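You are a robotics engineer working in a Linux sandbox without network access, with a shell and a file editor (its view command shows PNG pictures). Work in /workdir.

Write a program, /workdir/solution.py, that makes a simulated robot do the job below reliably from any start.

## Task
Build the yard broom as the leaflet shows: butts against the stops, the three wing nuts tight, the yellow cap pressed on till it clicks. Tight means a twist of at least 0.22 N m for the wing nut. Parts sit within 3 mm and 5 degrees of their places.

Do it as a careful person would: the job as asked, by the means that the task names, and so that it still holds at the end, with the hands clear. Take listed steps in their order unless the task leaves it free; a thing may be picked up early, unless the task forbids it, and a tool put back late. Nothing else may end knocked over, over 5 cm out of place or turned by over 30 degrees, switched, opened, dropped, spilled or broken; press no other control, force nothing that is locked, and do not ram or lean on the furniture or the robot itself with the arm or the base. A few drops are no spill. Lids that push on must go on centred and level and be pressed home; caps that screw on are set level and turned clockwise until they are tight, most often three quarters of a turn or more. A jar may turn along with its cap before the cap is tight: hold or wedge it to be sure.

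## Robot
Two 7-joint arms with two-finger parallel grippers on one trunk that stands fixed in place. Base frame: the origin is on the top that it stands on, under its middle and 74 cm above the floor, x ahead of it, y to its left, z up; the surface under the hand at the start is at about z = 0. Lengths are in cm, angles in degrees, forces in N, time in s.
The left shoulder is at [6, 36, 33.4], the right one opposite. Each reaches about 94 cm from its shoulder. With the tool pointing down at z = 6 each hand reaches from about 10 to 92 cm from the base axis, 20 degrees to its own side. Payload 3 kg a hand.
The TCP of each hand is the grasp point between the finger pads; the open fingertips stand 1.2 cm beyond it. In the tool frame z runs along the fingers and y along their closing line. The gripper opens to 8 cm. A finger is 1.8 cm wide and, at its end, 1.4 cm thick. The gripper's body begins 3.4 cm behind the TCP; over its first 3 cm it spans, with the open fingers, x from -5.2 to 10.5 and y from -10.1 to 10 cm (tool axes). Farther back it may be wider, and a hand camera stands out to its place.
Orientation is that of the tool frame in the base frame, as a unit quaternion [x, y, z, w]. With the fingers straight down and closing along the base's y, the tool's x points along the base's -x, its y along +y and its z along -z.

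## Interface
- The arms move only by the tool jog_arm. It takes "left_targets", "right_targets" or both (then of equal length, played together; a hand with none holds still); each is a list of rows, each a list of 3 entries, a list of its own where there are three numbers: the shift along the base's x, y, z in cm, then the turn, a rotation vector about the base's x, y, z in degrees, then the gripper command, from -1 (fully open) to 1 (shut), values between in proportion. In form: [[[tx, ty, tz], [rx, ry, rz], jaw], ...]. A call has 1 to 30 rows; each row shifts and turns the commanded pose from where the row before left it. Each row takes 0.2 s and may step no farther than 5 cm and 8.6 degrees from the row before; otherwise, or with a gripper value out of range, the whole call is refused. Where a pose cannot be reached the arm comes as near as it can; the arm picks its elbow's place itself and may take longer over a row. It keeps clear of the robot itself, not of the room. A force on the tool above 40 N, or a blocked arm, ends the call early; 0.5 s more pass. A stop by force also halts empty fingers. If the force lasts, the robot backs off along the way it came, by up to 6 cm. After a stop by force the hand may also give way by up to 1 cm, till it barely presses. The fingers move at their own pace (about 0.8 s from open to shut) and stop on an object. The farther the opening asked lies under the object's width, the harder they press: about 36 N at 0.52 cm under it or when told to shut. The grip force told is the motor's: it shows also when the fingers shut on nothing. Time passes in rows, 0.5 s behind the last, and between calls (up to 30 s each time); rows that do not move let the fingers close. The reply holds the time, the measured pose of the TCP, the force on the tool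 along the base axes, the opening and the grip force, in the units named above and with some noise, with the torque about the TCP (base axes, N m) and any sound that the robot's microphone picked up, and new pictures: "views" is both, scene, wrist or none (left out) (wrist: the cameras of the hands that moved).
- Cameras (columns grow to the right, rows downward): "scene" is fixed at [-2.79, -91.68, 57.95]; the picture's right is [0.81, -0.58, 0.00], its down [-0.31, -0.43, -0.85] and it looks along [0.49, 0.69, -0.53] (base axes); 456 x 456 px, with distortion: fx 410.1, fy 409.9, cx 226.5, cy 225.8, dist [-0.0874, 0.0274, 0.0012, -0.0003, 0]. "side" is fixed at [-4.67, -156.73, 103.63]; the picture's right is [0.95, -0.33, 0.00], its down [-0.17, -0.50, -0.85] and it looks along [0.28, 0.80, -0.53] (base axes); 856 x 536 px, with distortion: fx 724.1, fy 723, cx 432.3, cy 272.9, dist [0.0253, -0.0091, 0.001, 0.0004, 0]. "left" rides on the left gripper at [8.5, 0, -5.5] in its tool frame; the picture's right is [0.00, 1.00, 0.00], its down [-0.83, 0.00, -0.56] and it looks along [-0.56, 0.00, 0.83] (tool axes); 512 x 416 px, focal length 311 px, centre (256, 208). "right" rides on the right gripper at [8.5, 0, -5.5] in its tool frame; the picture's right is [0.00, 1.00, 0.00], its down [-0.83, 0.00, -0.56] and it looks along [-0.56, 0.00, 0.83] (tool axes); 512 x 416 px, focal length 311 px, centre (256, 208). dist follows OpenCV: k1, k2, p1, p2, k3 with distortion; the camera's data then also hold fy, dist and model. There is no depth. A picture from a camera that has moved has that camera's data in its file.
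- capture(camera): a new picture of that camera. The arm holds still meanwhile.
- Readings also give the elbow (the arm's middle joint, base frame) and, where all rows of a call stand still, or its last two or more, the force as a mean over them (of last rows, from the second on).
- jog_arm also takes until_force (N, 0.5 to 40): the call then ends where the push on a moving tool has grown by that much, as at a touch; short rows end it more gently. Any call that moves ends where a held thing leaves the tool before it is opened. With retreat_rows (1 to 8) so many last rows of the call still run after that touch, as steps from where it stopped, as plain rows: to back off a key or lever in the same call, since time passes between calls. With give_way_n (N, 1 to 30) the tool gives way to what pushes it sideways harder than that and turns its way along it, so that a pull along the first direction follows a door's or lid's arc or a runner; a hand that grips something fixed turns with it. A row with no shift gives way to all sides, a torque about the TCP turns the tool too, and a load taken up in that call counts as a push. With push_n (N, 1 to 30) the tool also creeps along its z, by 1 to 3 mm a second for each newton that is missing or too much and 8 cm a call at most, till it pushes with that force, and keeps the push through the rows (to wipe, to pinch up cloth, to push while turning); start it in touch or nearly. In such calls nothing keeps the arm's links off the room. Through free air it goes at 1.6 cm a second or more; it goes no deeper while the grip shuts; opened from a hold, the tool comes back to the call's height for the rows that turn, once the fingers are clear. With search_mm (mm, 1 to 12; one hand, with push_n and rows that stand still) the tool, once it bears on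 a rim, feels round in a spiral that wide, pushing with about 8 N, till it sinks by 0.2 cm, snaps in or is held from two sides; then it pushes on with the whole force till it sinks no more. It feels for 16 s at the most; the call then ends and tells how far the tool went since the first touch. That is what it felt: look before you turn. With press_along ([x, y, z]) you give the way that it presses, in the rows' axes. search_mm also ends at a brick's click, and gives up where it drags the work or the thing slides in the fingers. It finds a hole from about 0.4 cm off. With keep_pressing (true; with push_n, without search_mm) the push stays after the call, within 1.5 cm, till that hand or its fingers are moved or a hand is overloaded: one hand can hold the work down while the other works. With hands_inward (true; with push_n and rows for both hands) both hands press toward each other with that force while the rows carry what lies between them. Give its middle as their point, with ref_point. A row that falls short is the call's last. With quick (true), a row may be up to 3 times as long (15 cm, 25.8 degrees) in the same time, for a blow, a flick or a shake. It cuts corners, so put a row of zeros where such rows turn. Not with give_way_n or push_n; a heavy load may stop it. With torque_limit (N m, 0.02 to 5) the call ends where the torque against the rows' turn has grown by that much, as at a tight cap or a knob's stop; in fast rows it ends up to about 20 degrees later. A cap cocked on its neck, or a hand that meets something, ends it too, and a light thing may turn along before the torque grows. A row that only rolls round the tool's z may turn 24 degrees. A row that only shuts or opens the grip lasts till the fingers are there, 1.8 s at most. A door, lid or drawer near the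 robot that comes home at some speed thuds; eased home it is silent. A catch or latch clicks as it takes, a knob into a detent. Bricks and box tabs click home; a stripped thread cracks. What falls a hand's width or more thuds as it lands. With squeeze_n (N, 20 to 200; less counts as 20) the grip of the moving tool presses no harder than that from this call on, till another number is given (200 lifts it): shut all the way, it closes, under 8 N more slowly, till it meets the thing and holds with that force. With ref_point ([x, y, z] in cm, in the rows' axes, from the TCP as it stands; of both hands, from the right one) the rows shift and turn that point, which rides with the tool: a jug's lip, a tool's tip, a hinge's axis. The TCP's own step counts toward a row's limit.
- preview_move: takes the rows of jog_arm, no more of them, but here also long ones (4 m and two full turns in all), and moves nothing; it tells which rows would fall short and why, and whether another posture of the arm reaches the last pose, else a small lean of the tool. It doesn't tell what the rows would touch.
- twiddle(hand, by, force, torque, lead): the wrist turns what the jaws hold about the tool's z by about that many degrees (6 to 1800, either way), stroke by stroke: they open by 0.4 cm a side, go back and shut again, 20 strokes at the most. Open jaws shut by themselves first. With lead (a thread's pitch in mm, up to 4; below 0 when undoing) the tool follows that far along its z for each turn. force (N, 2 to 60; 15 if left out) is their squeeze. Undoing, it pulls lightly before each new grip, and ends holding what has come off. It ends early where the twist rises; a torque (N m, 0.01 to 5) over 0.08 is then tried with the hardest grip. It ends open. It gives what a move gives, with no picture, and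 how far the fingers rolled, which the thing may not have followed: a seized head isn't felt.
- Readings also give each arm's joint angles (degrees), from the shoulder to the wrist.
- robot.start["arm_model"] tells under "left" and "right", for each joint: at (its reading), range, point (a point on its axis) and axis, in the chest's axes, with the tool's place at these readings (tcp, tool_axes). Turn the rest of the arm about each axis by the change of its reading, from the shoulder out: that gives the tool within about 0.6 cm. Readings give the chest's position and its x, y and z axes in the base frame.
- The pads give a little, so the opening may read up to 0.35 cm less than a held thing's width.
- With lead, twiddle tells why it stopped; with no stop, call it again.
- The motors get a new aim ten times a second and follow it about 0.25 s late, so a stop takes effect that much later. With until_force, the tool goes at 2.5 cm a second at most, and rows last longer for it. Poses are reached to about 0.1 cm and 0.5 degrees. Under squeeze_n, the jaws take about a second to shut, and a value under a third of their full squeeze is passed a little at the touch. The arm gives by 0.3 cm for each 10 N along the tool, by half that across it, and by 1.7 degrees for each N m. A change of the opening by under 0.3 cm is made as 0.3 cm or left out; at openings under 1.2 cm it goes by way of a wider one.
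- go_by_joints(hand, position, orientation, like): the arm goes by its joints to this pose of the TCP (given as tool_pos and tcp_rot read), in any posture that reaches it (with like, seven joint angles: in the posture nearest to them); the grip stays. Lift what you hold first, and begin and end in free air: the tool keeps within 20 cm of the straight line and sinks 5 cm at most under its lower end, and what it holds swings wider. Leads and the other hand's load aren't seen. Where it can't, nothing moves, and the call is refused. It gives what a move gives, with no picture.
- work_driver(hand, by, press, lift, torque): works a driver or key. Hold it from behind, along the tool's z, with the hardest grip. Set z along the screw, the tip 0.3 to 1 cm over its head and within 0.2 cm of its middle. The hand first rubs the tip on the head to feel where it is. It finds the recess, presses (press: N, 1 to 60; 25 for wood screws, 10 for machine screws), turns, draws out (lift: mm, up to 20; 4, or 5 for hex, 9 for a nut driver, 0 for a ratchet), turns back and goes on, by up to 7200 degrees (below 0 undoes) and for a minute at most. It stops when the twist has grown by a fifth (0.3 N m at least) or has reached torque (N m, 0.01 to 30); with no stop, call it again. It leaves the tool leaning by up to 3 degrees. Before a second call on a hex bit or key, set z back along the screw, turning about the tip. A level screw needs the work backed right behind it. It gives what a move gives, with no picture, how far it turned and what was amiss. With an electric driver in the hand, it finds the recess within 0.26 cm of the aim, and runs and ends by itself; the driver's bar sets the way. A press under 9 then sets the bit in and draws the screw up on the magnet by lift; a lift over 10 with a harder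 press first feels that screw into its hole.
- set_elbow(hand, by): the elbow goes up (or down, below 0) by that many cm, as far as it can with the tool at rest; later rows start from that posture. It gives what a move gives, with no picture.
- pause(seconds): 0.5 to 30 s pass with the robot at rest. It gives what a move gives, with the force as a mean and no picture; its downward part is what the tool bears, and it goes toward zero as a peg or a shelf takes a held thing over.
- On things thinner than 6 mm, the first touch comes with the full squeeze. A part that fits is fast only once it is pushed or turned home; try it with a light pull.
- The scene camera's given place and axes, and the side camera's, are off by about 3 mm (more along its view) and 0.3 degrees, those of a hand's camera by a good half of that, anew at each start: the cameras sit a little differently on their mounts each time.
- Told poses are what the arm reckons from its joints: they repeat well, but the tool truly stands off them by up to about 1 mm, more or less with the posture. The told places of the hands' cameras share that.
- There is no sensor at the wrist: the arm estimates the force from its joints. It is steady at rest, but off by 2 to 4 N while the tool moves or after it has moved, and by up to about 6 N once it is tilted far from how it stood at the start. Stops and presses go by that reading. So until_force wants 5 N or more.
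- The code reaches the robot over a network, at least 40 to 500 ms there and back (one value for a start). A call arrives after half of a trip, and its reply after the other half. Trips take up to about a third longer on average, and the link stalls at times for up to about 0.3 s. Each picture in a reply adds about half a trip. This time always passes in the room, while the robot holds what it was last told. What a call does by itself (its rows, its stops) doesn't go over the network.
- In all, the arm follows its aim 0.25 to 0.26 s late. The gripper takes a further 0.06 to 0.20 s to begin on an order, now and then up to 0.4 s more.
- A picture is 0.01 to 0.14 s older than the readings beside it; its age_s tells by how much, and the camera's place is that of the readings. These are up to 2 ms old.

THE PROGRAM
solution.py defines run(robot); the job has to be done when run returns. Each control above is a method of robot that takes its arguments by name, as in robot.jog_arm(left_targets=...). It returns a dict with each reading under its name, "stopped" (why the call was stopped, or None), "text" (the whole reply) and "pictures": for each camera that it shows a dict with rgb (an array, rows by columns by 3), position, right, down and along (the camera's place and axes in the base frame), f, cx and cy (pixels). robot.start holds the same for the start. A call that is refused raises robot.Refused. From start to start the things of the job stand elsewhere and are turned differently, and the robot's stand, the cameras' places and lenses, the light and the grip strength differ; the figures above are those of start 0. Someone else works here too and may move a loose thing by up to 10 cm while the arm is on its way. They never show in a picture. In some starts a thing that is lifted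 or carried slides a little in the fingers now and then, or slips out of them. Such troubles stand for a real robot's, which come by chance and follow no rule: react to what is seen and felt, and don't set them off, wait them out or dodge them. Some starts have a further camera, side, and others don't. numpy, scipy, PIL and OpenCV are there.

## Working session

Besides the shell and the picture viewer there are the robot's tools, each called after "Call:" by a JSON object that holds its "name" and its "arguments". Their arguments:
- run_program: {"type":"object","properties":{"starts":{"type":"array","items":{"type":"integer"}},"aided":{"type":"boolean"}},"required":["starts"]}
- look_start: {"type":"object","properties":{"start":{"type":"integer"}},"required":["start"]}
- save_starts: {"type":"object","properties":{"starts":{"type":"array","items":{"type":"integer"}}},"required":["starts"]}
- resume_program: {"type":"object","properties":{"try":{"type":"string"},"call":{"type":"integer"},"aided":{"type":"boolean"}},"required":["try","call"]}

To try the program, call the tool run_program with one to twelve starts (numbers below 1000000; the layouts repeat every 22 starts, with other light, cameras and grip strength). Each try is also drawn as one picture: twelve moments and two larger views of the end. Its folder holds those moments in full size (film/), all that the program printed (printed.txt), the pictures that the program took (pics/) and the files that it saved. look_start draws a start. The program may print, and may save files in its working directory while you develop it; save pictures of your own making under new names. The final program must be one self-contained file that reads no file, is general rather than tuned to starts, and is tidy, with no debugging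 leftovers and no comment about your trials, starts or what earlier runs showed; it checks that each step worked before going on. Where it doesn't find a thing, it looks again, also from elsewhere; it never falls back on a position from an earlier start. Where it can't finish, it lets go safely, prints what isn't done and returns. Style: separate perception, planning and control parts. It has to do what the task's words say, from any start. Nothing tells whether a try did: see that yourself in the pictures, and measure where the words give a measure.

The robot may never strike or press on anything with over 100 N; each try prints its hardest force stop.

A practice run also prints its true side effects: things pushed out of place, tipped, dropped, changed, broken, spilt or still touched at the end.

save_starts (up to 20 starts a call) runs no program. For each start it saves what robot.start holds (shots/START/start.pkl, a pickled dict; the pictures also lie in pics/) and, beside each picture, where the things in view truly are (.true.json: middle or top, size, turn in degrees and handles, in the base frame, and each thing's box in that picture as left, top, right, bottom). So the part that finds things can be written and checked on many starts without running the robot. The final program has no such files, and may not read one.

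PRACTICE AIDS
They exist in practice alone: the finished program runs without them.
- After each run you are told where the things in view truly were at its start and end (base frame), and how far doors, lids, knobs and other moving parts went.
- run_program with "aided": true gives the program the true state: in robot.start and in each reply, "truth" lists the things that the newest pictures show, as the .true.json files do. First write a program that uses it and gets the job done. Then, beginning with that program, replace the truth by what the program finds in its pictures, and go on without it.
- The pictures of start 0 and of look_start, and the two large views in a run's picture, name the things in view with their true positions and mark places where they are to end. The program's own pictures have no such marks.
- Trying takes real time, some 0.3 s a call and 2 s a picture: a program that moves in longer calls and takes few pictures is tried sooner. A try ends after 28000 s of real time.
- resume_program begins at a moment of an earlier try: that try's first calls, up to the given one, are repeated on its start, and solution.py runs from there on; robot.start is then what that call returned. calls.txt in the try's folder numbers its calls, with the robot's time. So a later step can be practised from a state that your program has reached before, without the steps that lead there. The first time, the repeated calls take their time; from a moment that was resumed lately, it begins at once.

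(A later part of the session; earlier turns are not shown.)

```bash
cd /workdir; sed -n 1,480p src/p40*.py
```

```text
# ======================================================================================
# Planning. A stance is a tool pose as six numbers: x, y, z, yaw, pitch and roll.
# ======================================================================================

Solid = namedtuple("Solid", "low high pad", defaults=[0.0])
Kind = namedtuple("Kind", "name solids shape find grasps rest seats", defaults=[None] * 5)
# A grasp: the tool's pose in the thing's axes, the width between the fingers and their opening
# before. An exact one is fit for assembly. The hand first looks from peek farther on the camera's
# side, and it sets the thing down with the pitch put, which may tip the thing over. With touch,
# the fingertips go on down till they meet what the thing lies on. Shut fingers drag a thing.
Grasp = namedtuple("Grasp", "tool width opening cost exact peek put touch", defaults=[0.0, False, 0.0, 0.0, False])
# A transfer takes a thing to a target on the table or, with a seat, into the broom.
Transfer = namedtuple("Transfer", "thing arm grasp target seat", defaults=[None])

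GRID = np.array(list(itertools.product(*map(np.arange, *TABLE))))
FINGERTIP = 1.2
LIFT, HOVER = 3.0, 7.0
NUT_GRIP, WING_CLEARANCE = FINGERTIP + 0.35, 4.6
# How far the plans keep an arm from the rest of the robot: as a rule, and where nothing else will do.
CAUTION, DARING = 1.5, -1.5
LAST_RESORT = 30
MOST_MOVES, MOST_TROUBLES = 60, 10


class Thing:
    """Something on the table. Once it is in the broom it has a seat: its pose in the shell's axes.

    Some parts have yet to be brought home after that.
    """

    def __init__(self, kind, pose):
        self.kind, self.pose, self.seat, self.lost = kind, pose, None, False
        self.home, self.half_turns = False, 0

    @property
    def middle(self):
        return self.pose(middle_of(self.kind))

    @property
    def body(self):
        return moved(self.pose, balls(self.kind.solids))


def grid_cells(spots):
    """The numbers of the points of GRID that lie nearest to these spots."""
    size = np.int32(TABLE[1] - TABLE[0])
    return np.clip(np.int32(np.round(spots - TABLE[0])), 0, size - 1) @ (size[1], 1)


def corners(solid):
    return np.array(list(itertools.product(*zip(np.subtract(solid.low, solid.pad), np.add(solid.high, solid.pad)))))


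def balls(solids, spacing=1.5):
    """Rows of x, y, z and radius that fill these solids."""
    return np.array([(*point, solid.pad) for solid in solids for point in itertools.product(
        *(np.linspace(a, b, int(np.ceil((b - a) / spacing)) + 1) for a, b in zip(solid.low, solid.high)))])


def middle_of(kind):
    return np.mean([np.add(solid.low, solid.high) / 2 for solid in kind.solids], axis=0)


def lowest(body):
    return np.min(body[:, 2] - body[:, 3])


def moved(pose, body):
    return np.column_stack([pose(body[:, :3]), body[:, 3]])


@functools.lru_cache(maxsize=None)
def gripper_balls(opening):
    inner = opening / 2
    fingers = [Solid((-0.9, min(side * a, side * b), z0), (0.9, max(side * a, side * b), z1)) for side in (1, -1)
               for a, b, z0, z1 in ((inner, inner + 1.4, -0.6, FINGERTIP), (inner + 0.3, inner + 2.3, -3.4, -1.8))]
    housing = [Solid((-1.6, -8.6, -8.9), (1.6, 8.6, -4.9), 1.5), Solid((-5.2, -1.8, -8.5), (-5.2, 1.8, -4.5)),
               Solid((9.23, 0, -6.58), (9.23, 0, -6.58), 1.85), Solid((4, 0, -9), (8, 0, -9), 1.2),
               Solid((0, 0, -22), (0, 0, -14), 6.0)]
    return np.vstack([balls(fingers, 1.0), balls(housing, 2.0)])


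def gap_between(body, other):
    """The least distance between two sets of balls."""
    a, b = body.reshape(-1, 1, 4), other.reshape(1, -1, 4)
    return np.min(np.linalg.norm(a[..., :3] - b[..., :3], axis=-1) - a[..., 3] - b[..., 3])


class Obstacles:
    """The solids of some things."""

    def __init__(self, things):
        pairs = [(thing, solid) for thing in things for solid in thing.kind.solids]
        self.things = [thing for thing, _ in pairs]
        self.axes = np.array([thing.pose.R for thing in self.things]).reshape(-1, 3, 3)
        self.centres = np.array([t.pose(np.add(s.low, s.high) / 2) for t, s in pairs]).reshape(-1, 3)
        self.halves = np.array([np.subtract(s.high, s.low) / 2 for _, s in pairs]).reshape(-1, 3)
        self.pads = np.array([solid.pad for _, solid in pairs])
        self.spans = np.einsum("nij,nj->ni", np.abs(self.axes), self.halves) + self.pads[:, None]

    def clearances(self, spots, z=1.5):
        """How far each of these spots, at this height over the table, is from the nearest solid."""
        points = np.column_stack([spots[:, :2], np.full(len(spots), z)])
        local = np.einsum("pnj,njk->pnk", points[:, None] - self.centres, self.axes)
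        return np.min(np.linalg.norm(np.maximum(np.abs(local) - self.halves, 0), axis=-1) - self.pads, axis=1)

    def gaps(self, body, reach):
        """How near these balls come to each solid, counted up to reach; below zero they are in it."""
        span = body[:, 3].max() + reach
        low, high = body[:, :3].min(0) - span, body[:, :3].max(0) + span
        gaps = np.full(len(self.things), float(reach))
        for n in np.flatnonzero(np.all((self.centres + self.spans > low) & (self.centres - self.spans < high), 1)):
            beyond = np.abs((body[:, :3] - self.centres[n]) @ self.axes[n]) - self.halves[n]
            outside = np.maximum(beyond, 0)
            distances = np.sqrt(np.einsum("ij,ij->i", outside, outside))
            if not distances.all():
                distances += np.minimum(beyond.max(1), 0)
            gaps[n] = min(np.min(distances - body[:, 3]) - self.pads[n], reach)
        return gaps

    def near(self, body, margin):
        """The things that come nearer to these balls than the margin."""
        return list(dict.fromkeys(self.things[n] for n in np.flatnonzero(self.gaps(body, margin) < margin)))

    def arm_gaps(self, arm, stances):
        """How deep an arm's links go into each solid. The robot keeps clear of itself."""
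        return self.gaps(arm.links(stances), 0.0) * [thing.kind not in (ARM_BASE, POLE) for thing in self.things]

    def pin(self, body):
        """Whether anything lies on top of these balls."""
        return np.any(self.gaps(body + (0, 0, 1.2, 0), 0.0) < self.gaps(body, 0.0) - 0.5)


def stance_axes(stances):
    return Rotation.from_euler("ZYX", stances[..., 3:] * (1, -1, 1), degrees=True).as_matrix() * (-1, 1, -1)


def stance_pose(stance):
    return Pose(stance[:3], stance_axes(stance))


def raised(stance, by):
    return stance + (0, 0, by, 0, 0, 0)


def backed(stance, by, aside=0.0):
    """The stance drawn back along the tool, and shifted toward the camera's side."""
    return stance + np.r_[stance_axes(stance) @ (aside, 0, -by), 0, 0, 0]


def between(a, b, step, angle):
    """The stances that lead evenly from a to b in steps no longer than these, b among them."""
    change = b - a
    count = max(np.linalg.norm(change[:3]) / step, (np.hypot(*change[3:5]) + abs(change[5])) / angle, 1)
    return np.linspace(a, b, int(np.ceil(count - 1e-9)) + 1)[1:]


class Arm:
    """What one arm can reach with its elbow up."""
    UPPER, FORE, WRIST, HAND, LEAST_STRETCH = 32.66, 39.28, 8.8, 20.7, 20.8
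    HAND_BULK = np.array([(0, 0, -1, 2.6), (9.2, 0, -6.6, 1.0), (0, -7, -6.9, 2.3), (0, 7, -6.9, 2.3), (0, 0, -6.9, 2.3),
                          (0, 0, -14, 5.5), (0, 0, -20.7, 4.9)])

    def __init__(self, side, model, chest):
        self.side = side
        self.shoulder = np.add(chest, model["point"][0])
        self.sense = -np.sign(model["axis"][0][2])
        self.mid_roll = np.mean(model["range"][6]) * self.sense
        self.half_roll = np.ptp(model["range"][6]) / 2
        self.parking, self.wall = None, abs(self.shoulder[1]) + 15.0

    @property
    def cramped(self):
        """Whether the elbow can get to the wall on the left. Till that has been seen, it counts as near."""
        return self.wall - self.shoulder[1] < 42

    def stance(self, pose):
        """The stance of a tool pose, with the yaw that lies in the range of the last joint."""
        yaw, pitch, roll = Rotation.from_matrix(pose.R * (-1, 1, -1)).as_euler("ZYX", degrees=True)
        middle = self.mid_yaw(pose.p)
        return np.array([*pose.p, middle + wrap(yaw - middle), -pitch, roll])

    def posture(self, stances):
        """Per stance: the tool's axes, the level way outward, the way from wrist to hand, the wrist, the forearm's slope."""
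        stances = np.atleast_2d(stances)
        axes = stance_axes(stances)
        along = axes[:, :, 2]
        hub = stances[:, :3] - self.HAND * along - self.shoulder
        outward = unit(hub * (1, 1, 0))
        offset = unit(outward - np.sum(outward * along, 1, keepdims=True) * along)
        wrist = hub - self.WRIST * offset
        stretch = np.linalg.norm(wrist, axis=1)
        bend = np.arccos(np.clip((self.FORE ** 2 + stretch ** 2 - self.UPPER ** 2) / (2 * self.FORE * stretch), -1, 1))
        return axes, outward, offset, wrist, np.arcsin(wrist[:, 2] / stretch) - bend

    def mid_yaw(self, point):
        """The tool's yaw at this point with the last joint in the middle of its range."""
        return heading(point - self.shoulder) + self.mid_roll

    def ease(self, stances):
        return self.eases(stances).min()

    def eases(self, stances):
        """How far each of these stances is from the arm's limits; below zero it is out of reach.

        A tool that leans sideways counts as a limit, for it makes the elbow swing out.
        """
        axes, outward, offset, wrist, slope = self.posture(stances)
        along, stretch = axes[:, :, 2], np.linalg.norm(wrist, axis=1)
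        flex = np.degrees(slope - np.arctan2(np.sum(outward * along, 1), -along[:, 2])) + 77.9
        aside = np.degrees(np.arcsin(np.abs(np.sum(np.cross(outward, EZ) * along, 1))))
        roll = np.degrees(np.arctan2(np.sum(offset * axes[:, :, 1], 1), -np.sum(offset * axes[:, :, 0], 1)))
        return np.min([stretch - self.LEAST_STRETCH, 69.5 - stretch, np.sum(wrist * outward, 1) - 11.0,
                       (flex + 22.0 - 1.5 * aside) / 2, (21.5 - aside) / 3,
                       (self.half_roll - 6.0 - 0.6 * aside - np.abs(wrap(-roll - self.mid_roll))) / 4], axis=0)

    def comfort(self, points):
        """How far within its reach each of these points on the table lies, for a tool that points down."""
        own, other = (np.linalg.norm((points - self.shoulder * (1, side, 1))[..., :2], axis=-1) for side in (1, -1))
        return np.min([own - self.LEAST_STRETCH - 9.5, 75.0 - own, other - 24.0], axis=0)

    def forearm(self, stances):
        """Per stance: the tool's axes, the level way outward, and five points from the wrist to the elbow."""
        axes, outward, _, wrist, slope = self.posture(stances)
        along = np.cos(slope)[:, None] * outward + np.sin(slope)[:, None] * EZ
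        return axes, outward, (self.shoulder + wrist)[:, None] - np.linspace(0, self.FORE, 5)[:, None] * along[:, None]

    def links(self, stances):
        """Balls that fill the wrist and the forearm at these stances, with room for the elbow to drift."""
        _, outward, points = self.forearm(stances)
        centres = np.vstack([points + aside * np.cross(outward, EZ)[:, None] for aside in (-5.5, 5.5)]).reshape(-1, 3)
        return np.column_stack([centres, np.tile(np.linspace(7.0, 10.0, 5), len(centres) // 5)])

    def bulk(self, stances):
        """Per stance, balls from the fingers to the elbow, as wide as the robot keeps its other parts from them."""
        axes, _, points = self.forearm(stances)
        hand = self.HAND_BULK[:, :3] @ axes.transpose(0, 2, 1) + np.atleast_2d(stances)[:, None, :3]
        radii = np.tile(np.r_[self.HAND_BULK[:, 3], 8.5, 8, 8, 8, 8.8], (len(hand), 1))
        return np.dstack([np.hstack([hand, points]), radii])

    def barrier(self, stance):
        """Balls round all that the other arm must keep from while this one is at a stance."""
        bulk, = self.bulk(stance)
        return np.vstack([bulk, [(*self.shoulder + share * (bulk[-1, :3] - self.shoulder), 11.3) for share in (0.33, 0.66)],
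                          [(*self.shoulder[:2], z, radius) for z, radius in ((3, 12), (11, 12), (self.shoulder[2], 14.3))],
                          [(-0.6, 0, z, 6.0) for z in (2, 10)]])

    def passes(self, stances, barrier, margin):
        return gap_between(self.bulk(stances), barrier) > margin

    def squared(self, stance, joints):
        """Joint angles near these that put the elbow in the upright plane through shoulder and hand."""
        outward = heading(self.posture(stance)[1][0])
        return [-self.sense * outward, joints[1], 0.0, joints[3], 0.0, joints[5], self.sense * (stance[3] - outward)]


def lowest_corner(pitch):
    """How far the lower corner of a fingertip lies under the TCP."""
    return FINGERTIP * np.cos(np.radians(pitch)) + 0.9 * abs(np.sin(np.radians(pitch)))


def leaning(x, tips, pitches, width, opening, cost, exact=False, peek=0.0):
    """Grasps across a thing's x axis, the fingertips at the height tips; they lean where an upright hand has no room."""
    return [Grasp(tool_pose((x, 0, tips + lowest_corner(pitch)), yaw, pitch), width, opening, cost + abs(pitch) / 10,
                  exact, peek, pitch) for pitch in pitches for yaw in (0, 180)]


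def shell_grasps(pose):
    """By the walls of the handle's channel or, where those are out of reach, by a stud."""
    return (leaning(2.3, SHELL_FLOOR + 0.12, [0], 3.34, 5.0, 0, True)
            + [grasp for x in (2.5, 5.9) for grasp in leaning(x, SHELL_FLOOR + 0.08, (-18, -10, 10, 18), 3.34, 5.0, 2 * x, True)]
            + [Grasp(tool_pose(stud + (STOP_TOP + 0.2 + FINGERTIP) * EZ, yaw), 2 * STUD_RADIUS, 2.4, LAST_RESORT)
               for stud in STUDS[:2] for yaw in (0, 180)])


def cover_grasps(pose):
    """By the knob; the exact ones bring a hole into the camera's view."""
    return [Grasp(tool_pose((KNOB_X, y, COVER_THICK + 0.15 + FINGERTIP), yaw), KNOB_WIDTH, 3.8, 0, y * yaw < 0, 2.0)
            for y in (0, 2.9, -2.9) for yaw in (90, -90)]


def bar_grasps(pose):
    """The exact ones bring a hole into the camera's view. On top of other things, the fingers go as deep as they can."""
    depth = min(BAR_THICK + 0.4, pose.p[2] - 0.03)
    return [Grasp(tool_pose((0, y, FINGERTIP - deep), yaw), 2 * BAR_HALF[0], 4.2, cost + max(abs(y) - 3, 0),
                  y * yaw < 0 and abs(y) < 3, 2.0, touch=deep < BAR_THICK + 0.2)
            for y in (0, 2.9, -2.9, 5.5, -5.5) for yaw in (90, -90) for deep, cost in ((depth, 0), (0.0, LAST_RESORT))]


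def bundle_grasps(pose):
    """The exact ones have the tie in the camera's view."""
    upright = [Grasp(tool_pose((x, 0, FINGERTIP - 0.6), yaw), width, width + 1.3, abs(x - 17) / 2,
                     yaw == 0 and 12 < x < 17, max(x - 5, 0) * (yaw == 0 and x < 17))
               for x, width in ((16, 2.1), (13.5, 2.0), (22, 2.3), (28, 2.6), (7.5, 1.8), (3, 1.8)) for yaw in (0, 180)]
    return upright + [grasp for x, radius in ((1.2, 0.9), (4, 0.9), (25, 1.23), (29, 1.33))
                      for grasp in leaning(x, 0.1 - radius, (-32, -18, 18, 32), 2 * radius, 2 * radius + 1.3, abs(x - 17) / 2)]


def handle_grasps(pose):
    return [Grasp(tool_pose((x, 0, FINGERTIP - 0.9), yaw), 2 * radius, 4.0, abs(x - 15) / 4, yaw == 0 and x < 12, 3.0)
            for x, radius in ((10.8, HANDLE_RADIUS), (16, HANDLE_RADIUS), (23, SPIGOT_RADIUS)) for yaw in (0, 180)]


def washer_grasps(pose):
    """Across any diameter of a washer that lies level, across the level one of a washer that leans."""
    if is_level(pose):
        on_rest = abs(pose.p[2] - WASHERS_ON_TRAY[0][2]) < 0.15
        tips = -WASHER_THICK - 0.1 if on_rest else 0.12 - WASHER_THICK
        return [Grasp(tool_pose((0, 0, tips + FINGERTIP), yaw, pitch), 2 * WASHER_RADIUS, 3.4,
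                      abs(pitch) / 2 + (yaw % 180 > 0), True, -6.0, pitch, not on_rest)
                for yaw in range(0, 360, 180 if on_rest else 30) for pitch in (0, -14)]
    downhill = heading(pose.R[:, 2])
    return [Grasp(pose.inv() @ tool_pose(pose.p + aside * level(downhill) + (FINGERTIP - 0.35) * EZ, downhill + yaw),
                  2 * WASHER_RADIUS, 3.4, 4 * aside) for aside in (0.0, 0.35, 0.65) for yaw in (0, 180)]


def grip_grasps(pose):
    """A standing grip is laid on its side where that can be done."""
    width = 2 * GRIP_RADIUS
    if not is_upright(pose, 0):
        return [Grasp(tool_pose((x, 0, FINGERTIP - 1.1), yaw), width, 4.6, abs(x - 6) / 2, yaw == 0 and x == 6)
                for x in (6.0, 2.5, 9.5) for yaw in (0, 180)]
    return [Grasp(pose.inv() @ tool_pose(pose(x * EX), yaw, pitch), width, 5.0, cost, put=put)
            for x, pitch, put, cost in ((9.0, 40, -48, 0), (9.0, -55, 28, 1), (9.0, 26, -48, 2), (9.6, 0, 0, LAST_RESORT))
            for yaw in range(0, 360, 15)]


def cap_grasps(pose):
    width = 2 * CAP_RADIUS
    if not is_upright(pose, 0):
        return [Grasp(tool_pose((1.3, 0, FINGERTIP - 1.05), yaw), width, 4.2, 0, yaw == 0) for yaw in (0, 180)]
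    return [Grasp(pose.inv() @ tool_pose(pose.p + (lowest_corner(pitch) + 0.2) * EZ, yaw, pitch), width, 4.2, cost, put=put)
            for pitch, put, cost in ((-45, 28, 0), (28, -45, 0), (0, 0, LAST_RESORT)) for yaw in range(0, 360, 15)]


def nut_grasps(pose):
    """An upright nut is taken by its boss, a lying one by its wing tips, so as to be stood up.

    One that is hemmed in is taken higher up: by its wings, or by the ends of its boss.
    """
    if is_upright(pose, 2):
        return (leaning(0, 0.15, [0], 2 * BOSS_RADIUS, 2.8, 0, True, -6.0)
                + leaning(0, BOSS_HEIGHT + 0.1, (0, -15, 15), 2 * WING_HALF, 1.6, LAST_RESORT))
    thread, floor = heading(pose.R[:, 2]), pose.p[2] - BOSS_RADIUS

    def grasp(along, tips, yaw, pitch, *more, put):
        spot = pose(along * EZ) * (1, 1, 0) + (floor + tips + lowest_corner(pitch)) * EZ
        return Grasp(pose.inv() @ tool_pose(spot, thread + yaw, pitch), *more, put=put)

    span = 3.4 * np.hypot(*pose.R[:2, 0])
    return ([grasp(1.45 + 0.012 * abs(pitch), 0.08, yaw, pitch, span, 4.6, cost, put=put) for yaw, pitch, put, cost in
             ((180, 20, -48, 0), (0, -40, 28, 0), (180, 0, 0, LAST_RESORT), (0, 0, 0, LAST_RESORT))]
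            + [grasp(1.45, 0.08, yaw + askew, 0, span, 4.6, LAST_RESORT + 10, put=0) for yaw in (0, 180) for askew in (-18, 18)]
            + [grasp(0.8, 0.1, yaw, pitch, 1.6, 3.0, LAST_RESORT + 4 + abs(pitch) / 6, put=pitch)
               for yaw in (90, -90) for pitch in (0, -18, 18)]
            + [grasp(BOSS_HEIGHT / 2, 0.92, yaw, pitch, BOSS_HEIGHT, 2.2, LAST_RESORT + 14 + abs(pitch) / 6, put=pitch)
               for yaw in (90, -90) for pitch in (0, -12, 12)])


def is_level(pose):
    return pose.R[2, 2] > np.cos(np.radians(5.0))


def rests_level(height):
    """A function that tells how a thing comes to rest on the table when let go at a pose."""
    return lambda pose: Pose.flat(*pose.p[:2], height, pose.yaw)


def bundle_rest(pose):
    return rests_level(0.0)(pose) @ BUNDLE_REST


def tube_rest(radius):
    return lambda pose: standing(pose.p * (1, 1, 0)) if is_upright(pose, 0) else rests_level(radius)(pose)


def nut_rest(pose):
    if is_upright(pose, 2):
        return rests_level(0.0)(pose)
    return lying_nut(pose(0.95 * EZ) * (1, 1, 0) + BOSS_RADIUS * EZ, heading(pose.R[:, 2]))


def rod(start, end, radius):
    return Solid((start + 0.6 * radius, 0, 0), (end - 0.6 * radius, 0, 0), radius)


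def plate(top):
    return [Solid((-7.4, -12, 0), (1.5, 12, top)), Solid((1.5, -8.5, 0), (4.5, 8.5, top)),
            Solid((4.5, -4.5, 0), (7.4, 4.5, top))]


def slot(number):
    """Where a bundle lies in the shell: the grooves fan out from a point on the handle's side."""
    return (Pose.flat(FAN_CENTRE, 0, SHELL_FLOOR + BUTT_RADIUS, 180 + (number - 3.5) * FAN_STEP)
            @ Pose(STOP_RADIUS * EX))


def on_studs():
    """Where washer and nut meet on each stud."""
    return [Pose.flat(*stud[:2], 3.5, yaw) for stud in STUDS for yaw in range(0, 180, 30)]


def along_handle(kind):
    """How far from the handle's thick end the mouth of the grip or the cap sits when it is home."""
    return kind.seats[0].p[0] - HANDLE.seats[0].p[0]


def on_handle(x):
    return [Pose((STUDS[2][0] - HANDLE_HOLE + x, 0, 1.65))]


SHELL = Kind("shell", plate(SHELL_FLOOR)
             + [Solid((-7.4, -10, 0), (0.8, 10, STOP_TOP)), Solid((1.2, -1.7, 0), (7.2, 1.7, 1.9))]
             + [Solid(stud + STUD_RADIUS * EZ, stud + (STUD_TOP - STUD_RADIUS) * EZ, STUD_RADIUS) for stud in STUDS],
             shell_shape, find_shells, shell_grasps, rests_level(0), [Pose()])
BUNDLE = Kind("bundle", [rod(0, 9.5, BUTT_RADIUS), rod(9, 21, 1.12), rod(20, BUNDLE_LENGTH, 1.4)],
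              bundle_shape, find_bundles, bundle_grasps, bundle_rest, [slot(number) for number in range(8)])
BAR = Kind("clamp bar", [Solid((-1.3, -11.8, -BAR_THICK), (1.3, 11.8, 0))], bar_shape, find_bars, bar_grasps,
           rests_level(BAR_THICK), [Pose.flat(KNOB_X, 0, 2.7, yaw) for yaw in (0, 180)])
HANDLE = Kind("handle", [rod(0, HANDLE_STEP, HANDLE_RADIUS), rod(HANDLE_STEP - 1, HANDLE_LENGTH, SPIGOT_RADIUS)],
              handle_shape, find_handles, handle_grasps, rests_level(HANDLE_RADIUS), on_handle(0))
COVER = Kind("cover", plate(COVER_THICK) + [Solid((KNOB_X - 1, -5.9, 0), (KNOB_X + 1, 5.9, KNOB_TOP))],
             cover_shape, find_covers, cover_grasps, rests_level(0), [Pose(2.8 * EZ)])
WASHER = Kind("washer", [Solid((-0.9, -0.9, -WASHER_THICK), (0.9, 0.9, 0))],
              washer_shape, fit_washer, washer_grasps, rests_level(WASHER_THICK), on_studs())
NUT = Kind("wing nut", [Solid((-0.6, -0.6, 0), (0.6, 0.6, BOSS_HEIGHT)), Solid((-1.5, 0, 1.0), (1.5, 0, 1.7), 0.2)],
           nut_shape, fit_nut, nut_grasps, nut_rest, on_studs())
GRIP = Kind("grip", [rod(0, GRIP_LENGTH, GRIP_RADIUS)], grip_shape, find_grips, grip_grasps,
            tube_rest(GRIP_RADIUS), on_handle(HANDLE_STEP))
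CAP = Kind("cap", [Solid((0.7, -0.7, -0.7), (1.6, 0.7, 0.7), 0.7), rod(2.3, CAP_LENGTH, 0.9)],
           cap_shape, find_caps, cap_grasps, tube_rest(CAP_RADIUS), on_handle(HANDLE_LENGTH - CAP_DEPTH))
TRAY = Kind("tray", [Solid((-4.8, -13.5, 0), (4.8, 13.5, TRAY_TOP - 0.1))]
            + [Solid((0.9, y - 0.5, 0), (5.0, y + 0.5, 2.0)) for y in (-7, 7)]
            + [Solid((x - 1.5, y - 0.35, 0), (x + 1.5, y + 0.35, 1.7)) for x, y, _ in WASHERS_ON_TRAY],
            tray_shape, find_trays)
LEAFLET = Kind("leaflet", [Solid((0, -LEAFLET_HALF, -16), (32, LEAFLET_HALF, 0), 0.3)])
OTHER_WORK = Kind("other work", [Solid((12, -100, 0), (100, -2, 5)), Solid((31, -100, 0), (100, 0, 30))])
WALL = Kind("wall", [Solid((0, -200, 0), (20, 200, 150))])
ARM_BASE = Kind("robot", [Solid((0, 0, 0), (0, 0, 45), 9.0), Solid((-16, -6.5, 0), (-3, 6.5, 1), 3.0)])
POLE = Kind("pole", [Solid((-4, 0, 0), (0, 0, 60), 5.5)])
# The room that the broom takes, and that which the hands need round and over it.
HEAD_ROOM = Kind("head", plate(3.5) + [Solid(stud + (-1.4, -1.4, 0), stud + (1.4, 1.4, 5.6)) for stud in STUDS])
FAN_ROOM = Kind("fan", [Solid((x - 7, -half, 0), (x, half, 3)) for x, half in zip(range(-7, -35, -7), (11, 12, 13, 14.3))])
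LANE_ROOM = Kind("lane", [Solid((7, -2.7, 0), (15, 2.7, 3)), Solid((15, -1.3, 0), (35, 1.3, 3))])
TAIL_ROOM = Kind("tail", [Solid((21, -3.0, 0), (47, 3.0, 3))])
HAND_ROOM = Kind("hands", [Solid((-19, -20, 6), (6, 20, 25)), Solid((6, -10, 6), (48, 10, 25))])
SMALL_PARTS = (WASHER, NUT)
# The leaflet's steps: what is fitted, how many of it, and the room that must be free for it.
STEPS = [(SHELL, 1, HEAD_ROOM), (BUNDLE, 8, FAN_ROOM), (BAR, 1, HEAD_ROOM), (HANDLE, 1, LANE_ROOM), (COVER, 1, HEAD_ROOM),
         (WASHER, 3, HEAD_ROOM), (NUT, 3, TAIL_ROOM), (GRIP, 1, TAIL_ROOM), (CAP, 1, TAIL_ROOM)]


def fit_again(kind, pose, floor, view):
    """The fit of a thing that was last known to be at this pose. A thing that looks the same when turned keeps its axes."""
    middle = pose(middle_of(kind))
    if kind in SMALL_PARTS:
        fit = kind.find(middle, floor, [view])
        if kind is WASHER:
            return fit._replace(pose=Pose(fit.pose.p, swing(pose.R[:, 2], fit.pose.R[:, 2]) @ pose.R))
        return fit if fit.pose.R[:, 0] @ pose.R[:, 0] > 0 else fit._replace(pose=half_turned(fit.pose))
    slack = RAISED if lowest(moved(pose, balls(kind.solids))) > 0.3 else ON_TABLE
    fit = fit_pose(kind.shape, pose, [view], slack, (14, 9, 6, 4, 3, 2, 1.5), Pose(middle))
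    return on_its_tie(fit, [view]) if kind is BUNDLE else fit


def lies_at(kind, pose, place):
    """Whether a thing at this pose has gone into a place in the broom. A bundle may yet be short of its stop."""
    points = np.zeros(3) if kind in SMALL_PARTS else corners(kind.solids[0]._replace(pad=0.0))
    off = np.abs(place.inv()(pose(points)) - points - (kind is BUNDLE) * 1.8 * EX)
    return is_level(pose) and np.all(off < ((2.2, 0.6, 0.6) if kind is BUNDLE else (0.6, 0.6, 0.9)))


def survey_tour(left, right, shift):
    """Rows of hand, x, y, pitch and roll that lead from the hands' first y over the whole table."""
    return [(0, 50, max(left, 25), 0, 0),
            (1, 58 + shift, right - 6, -25, 0), (1, 30 + abs(shift), right - 6, -30, 0),
            (0, 46, max(left + 10, 27), -10, 0),
            (1, 30 + abs(shift), right + 16, -30, 0), (1, 58 + shift, right + 16, -25, 0),
```

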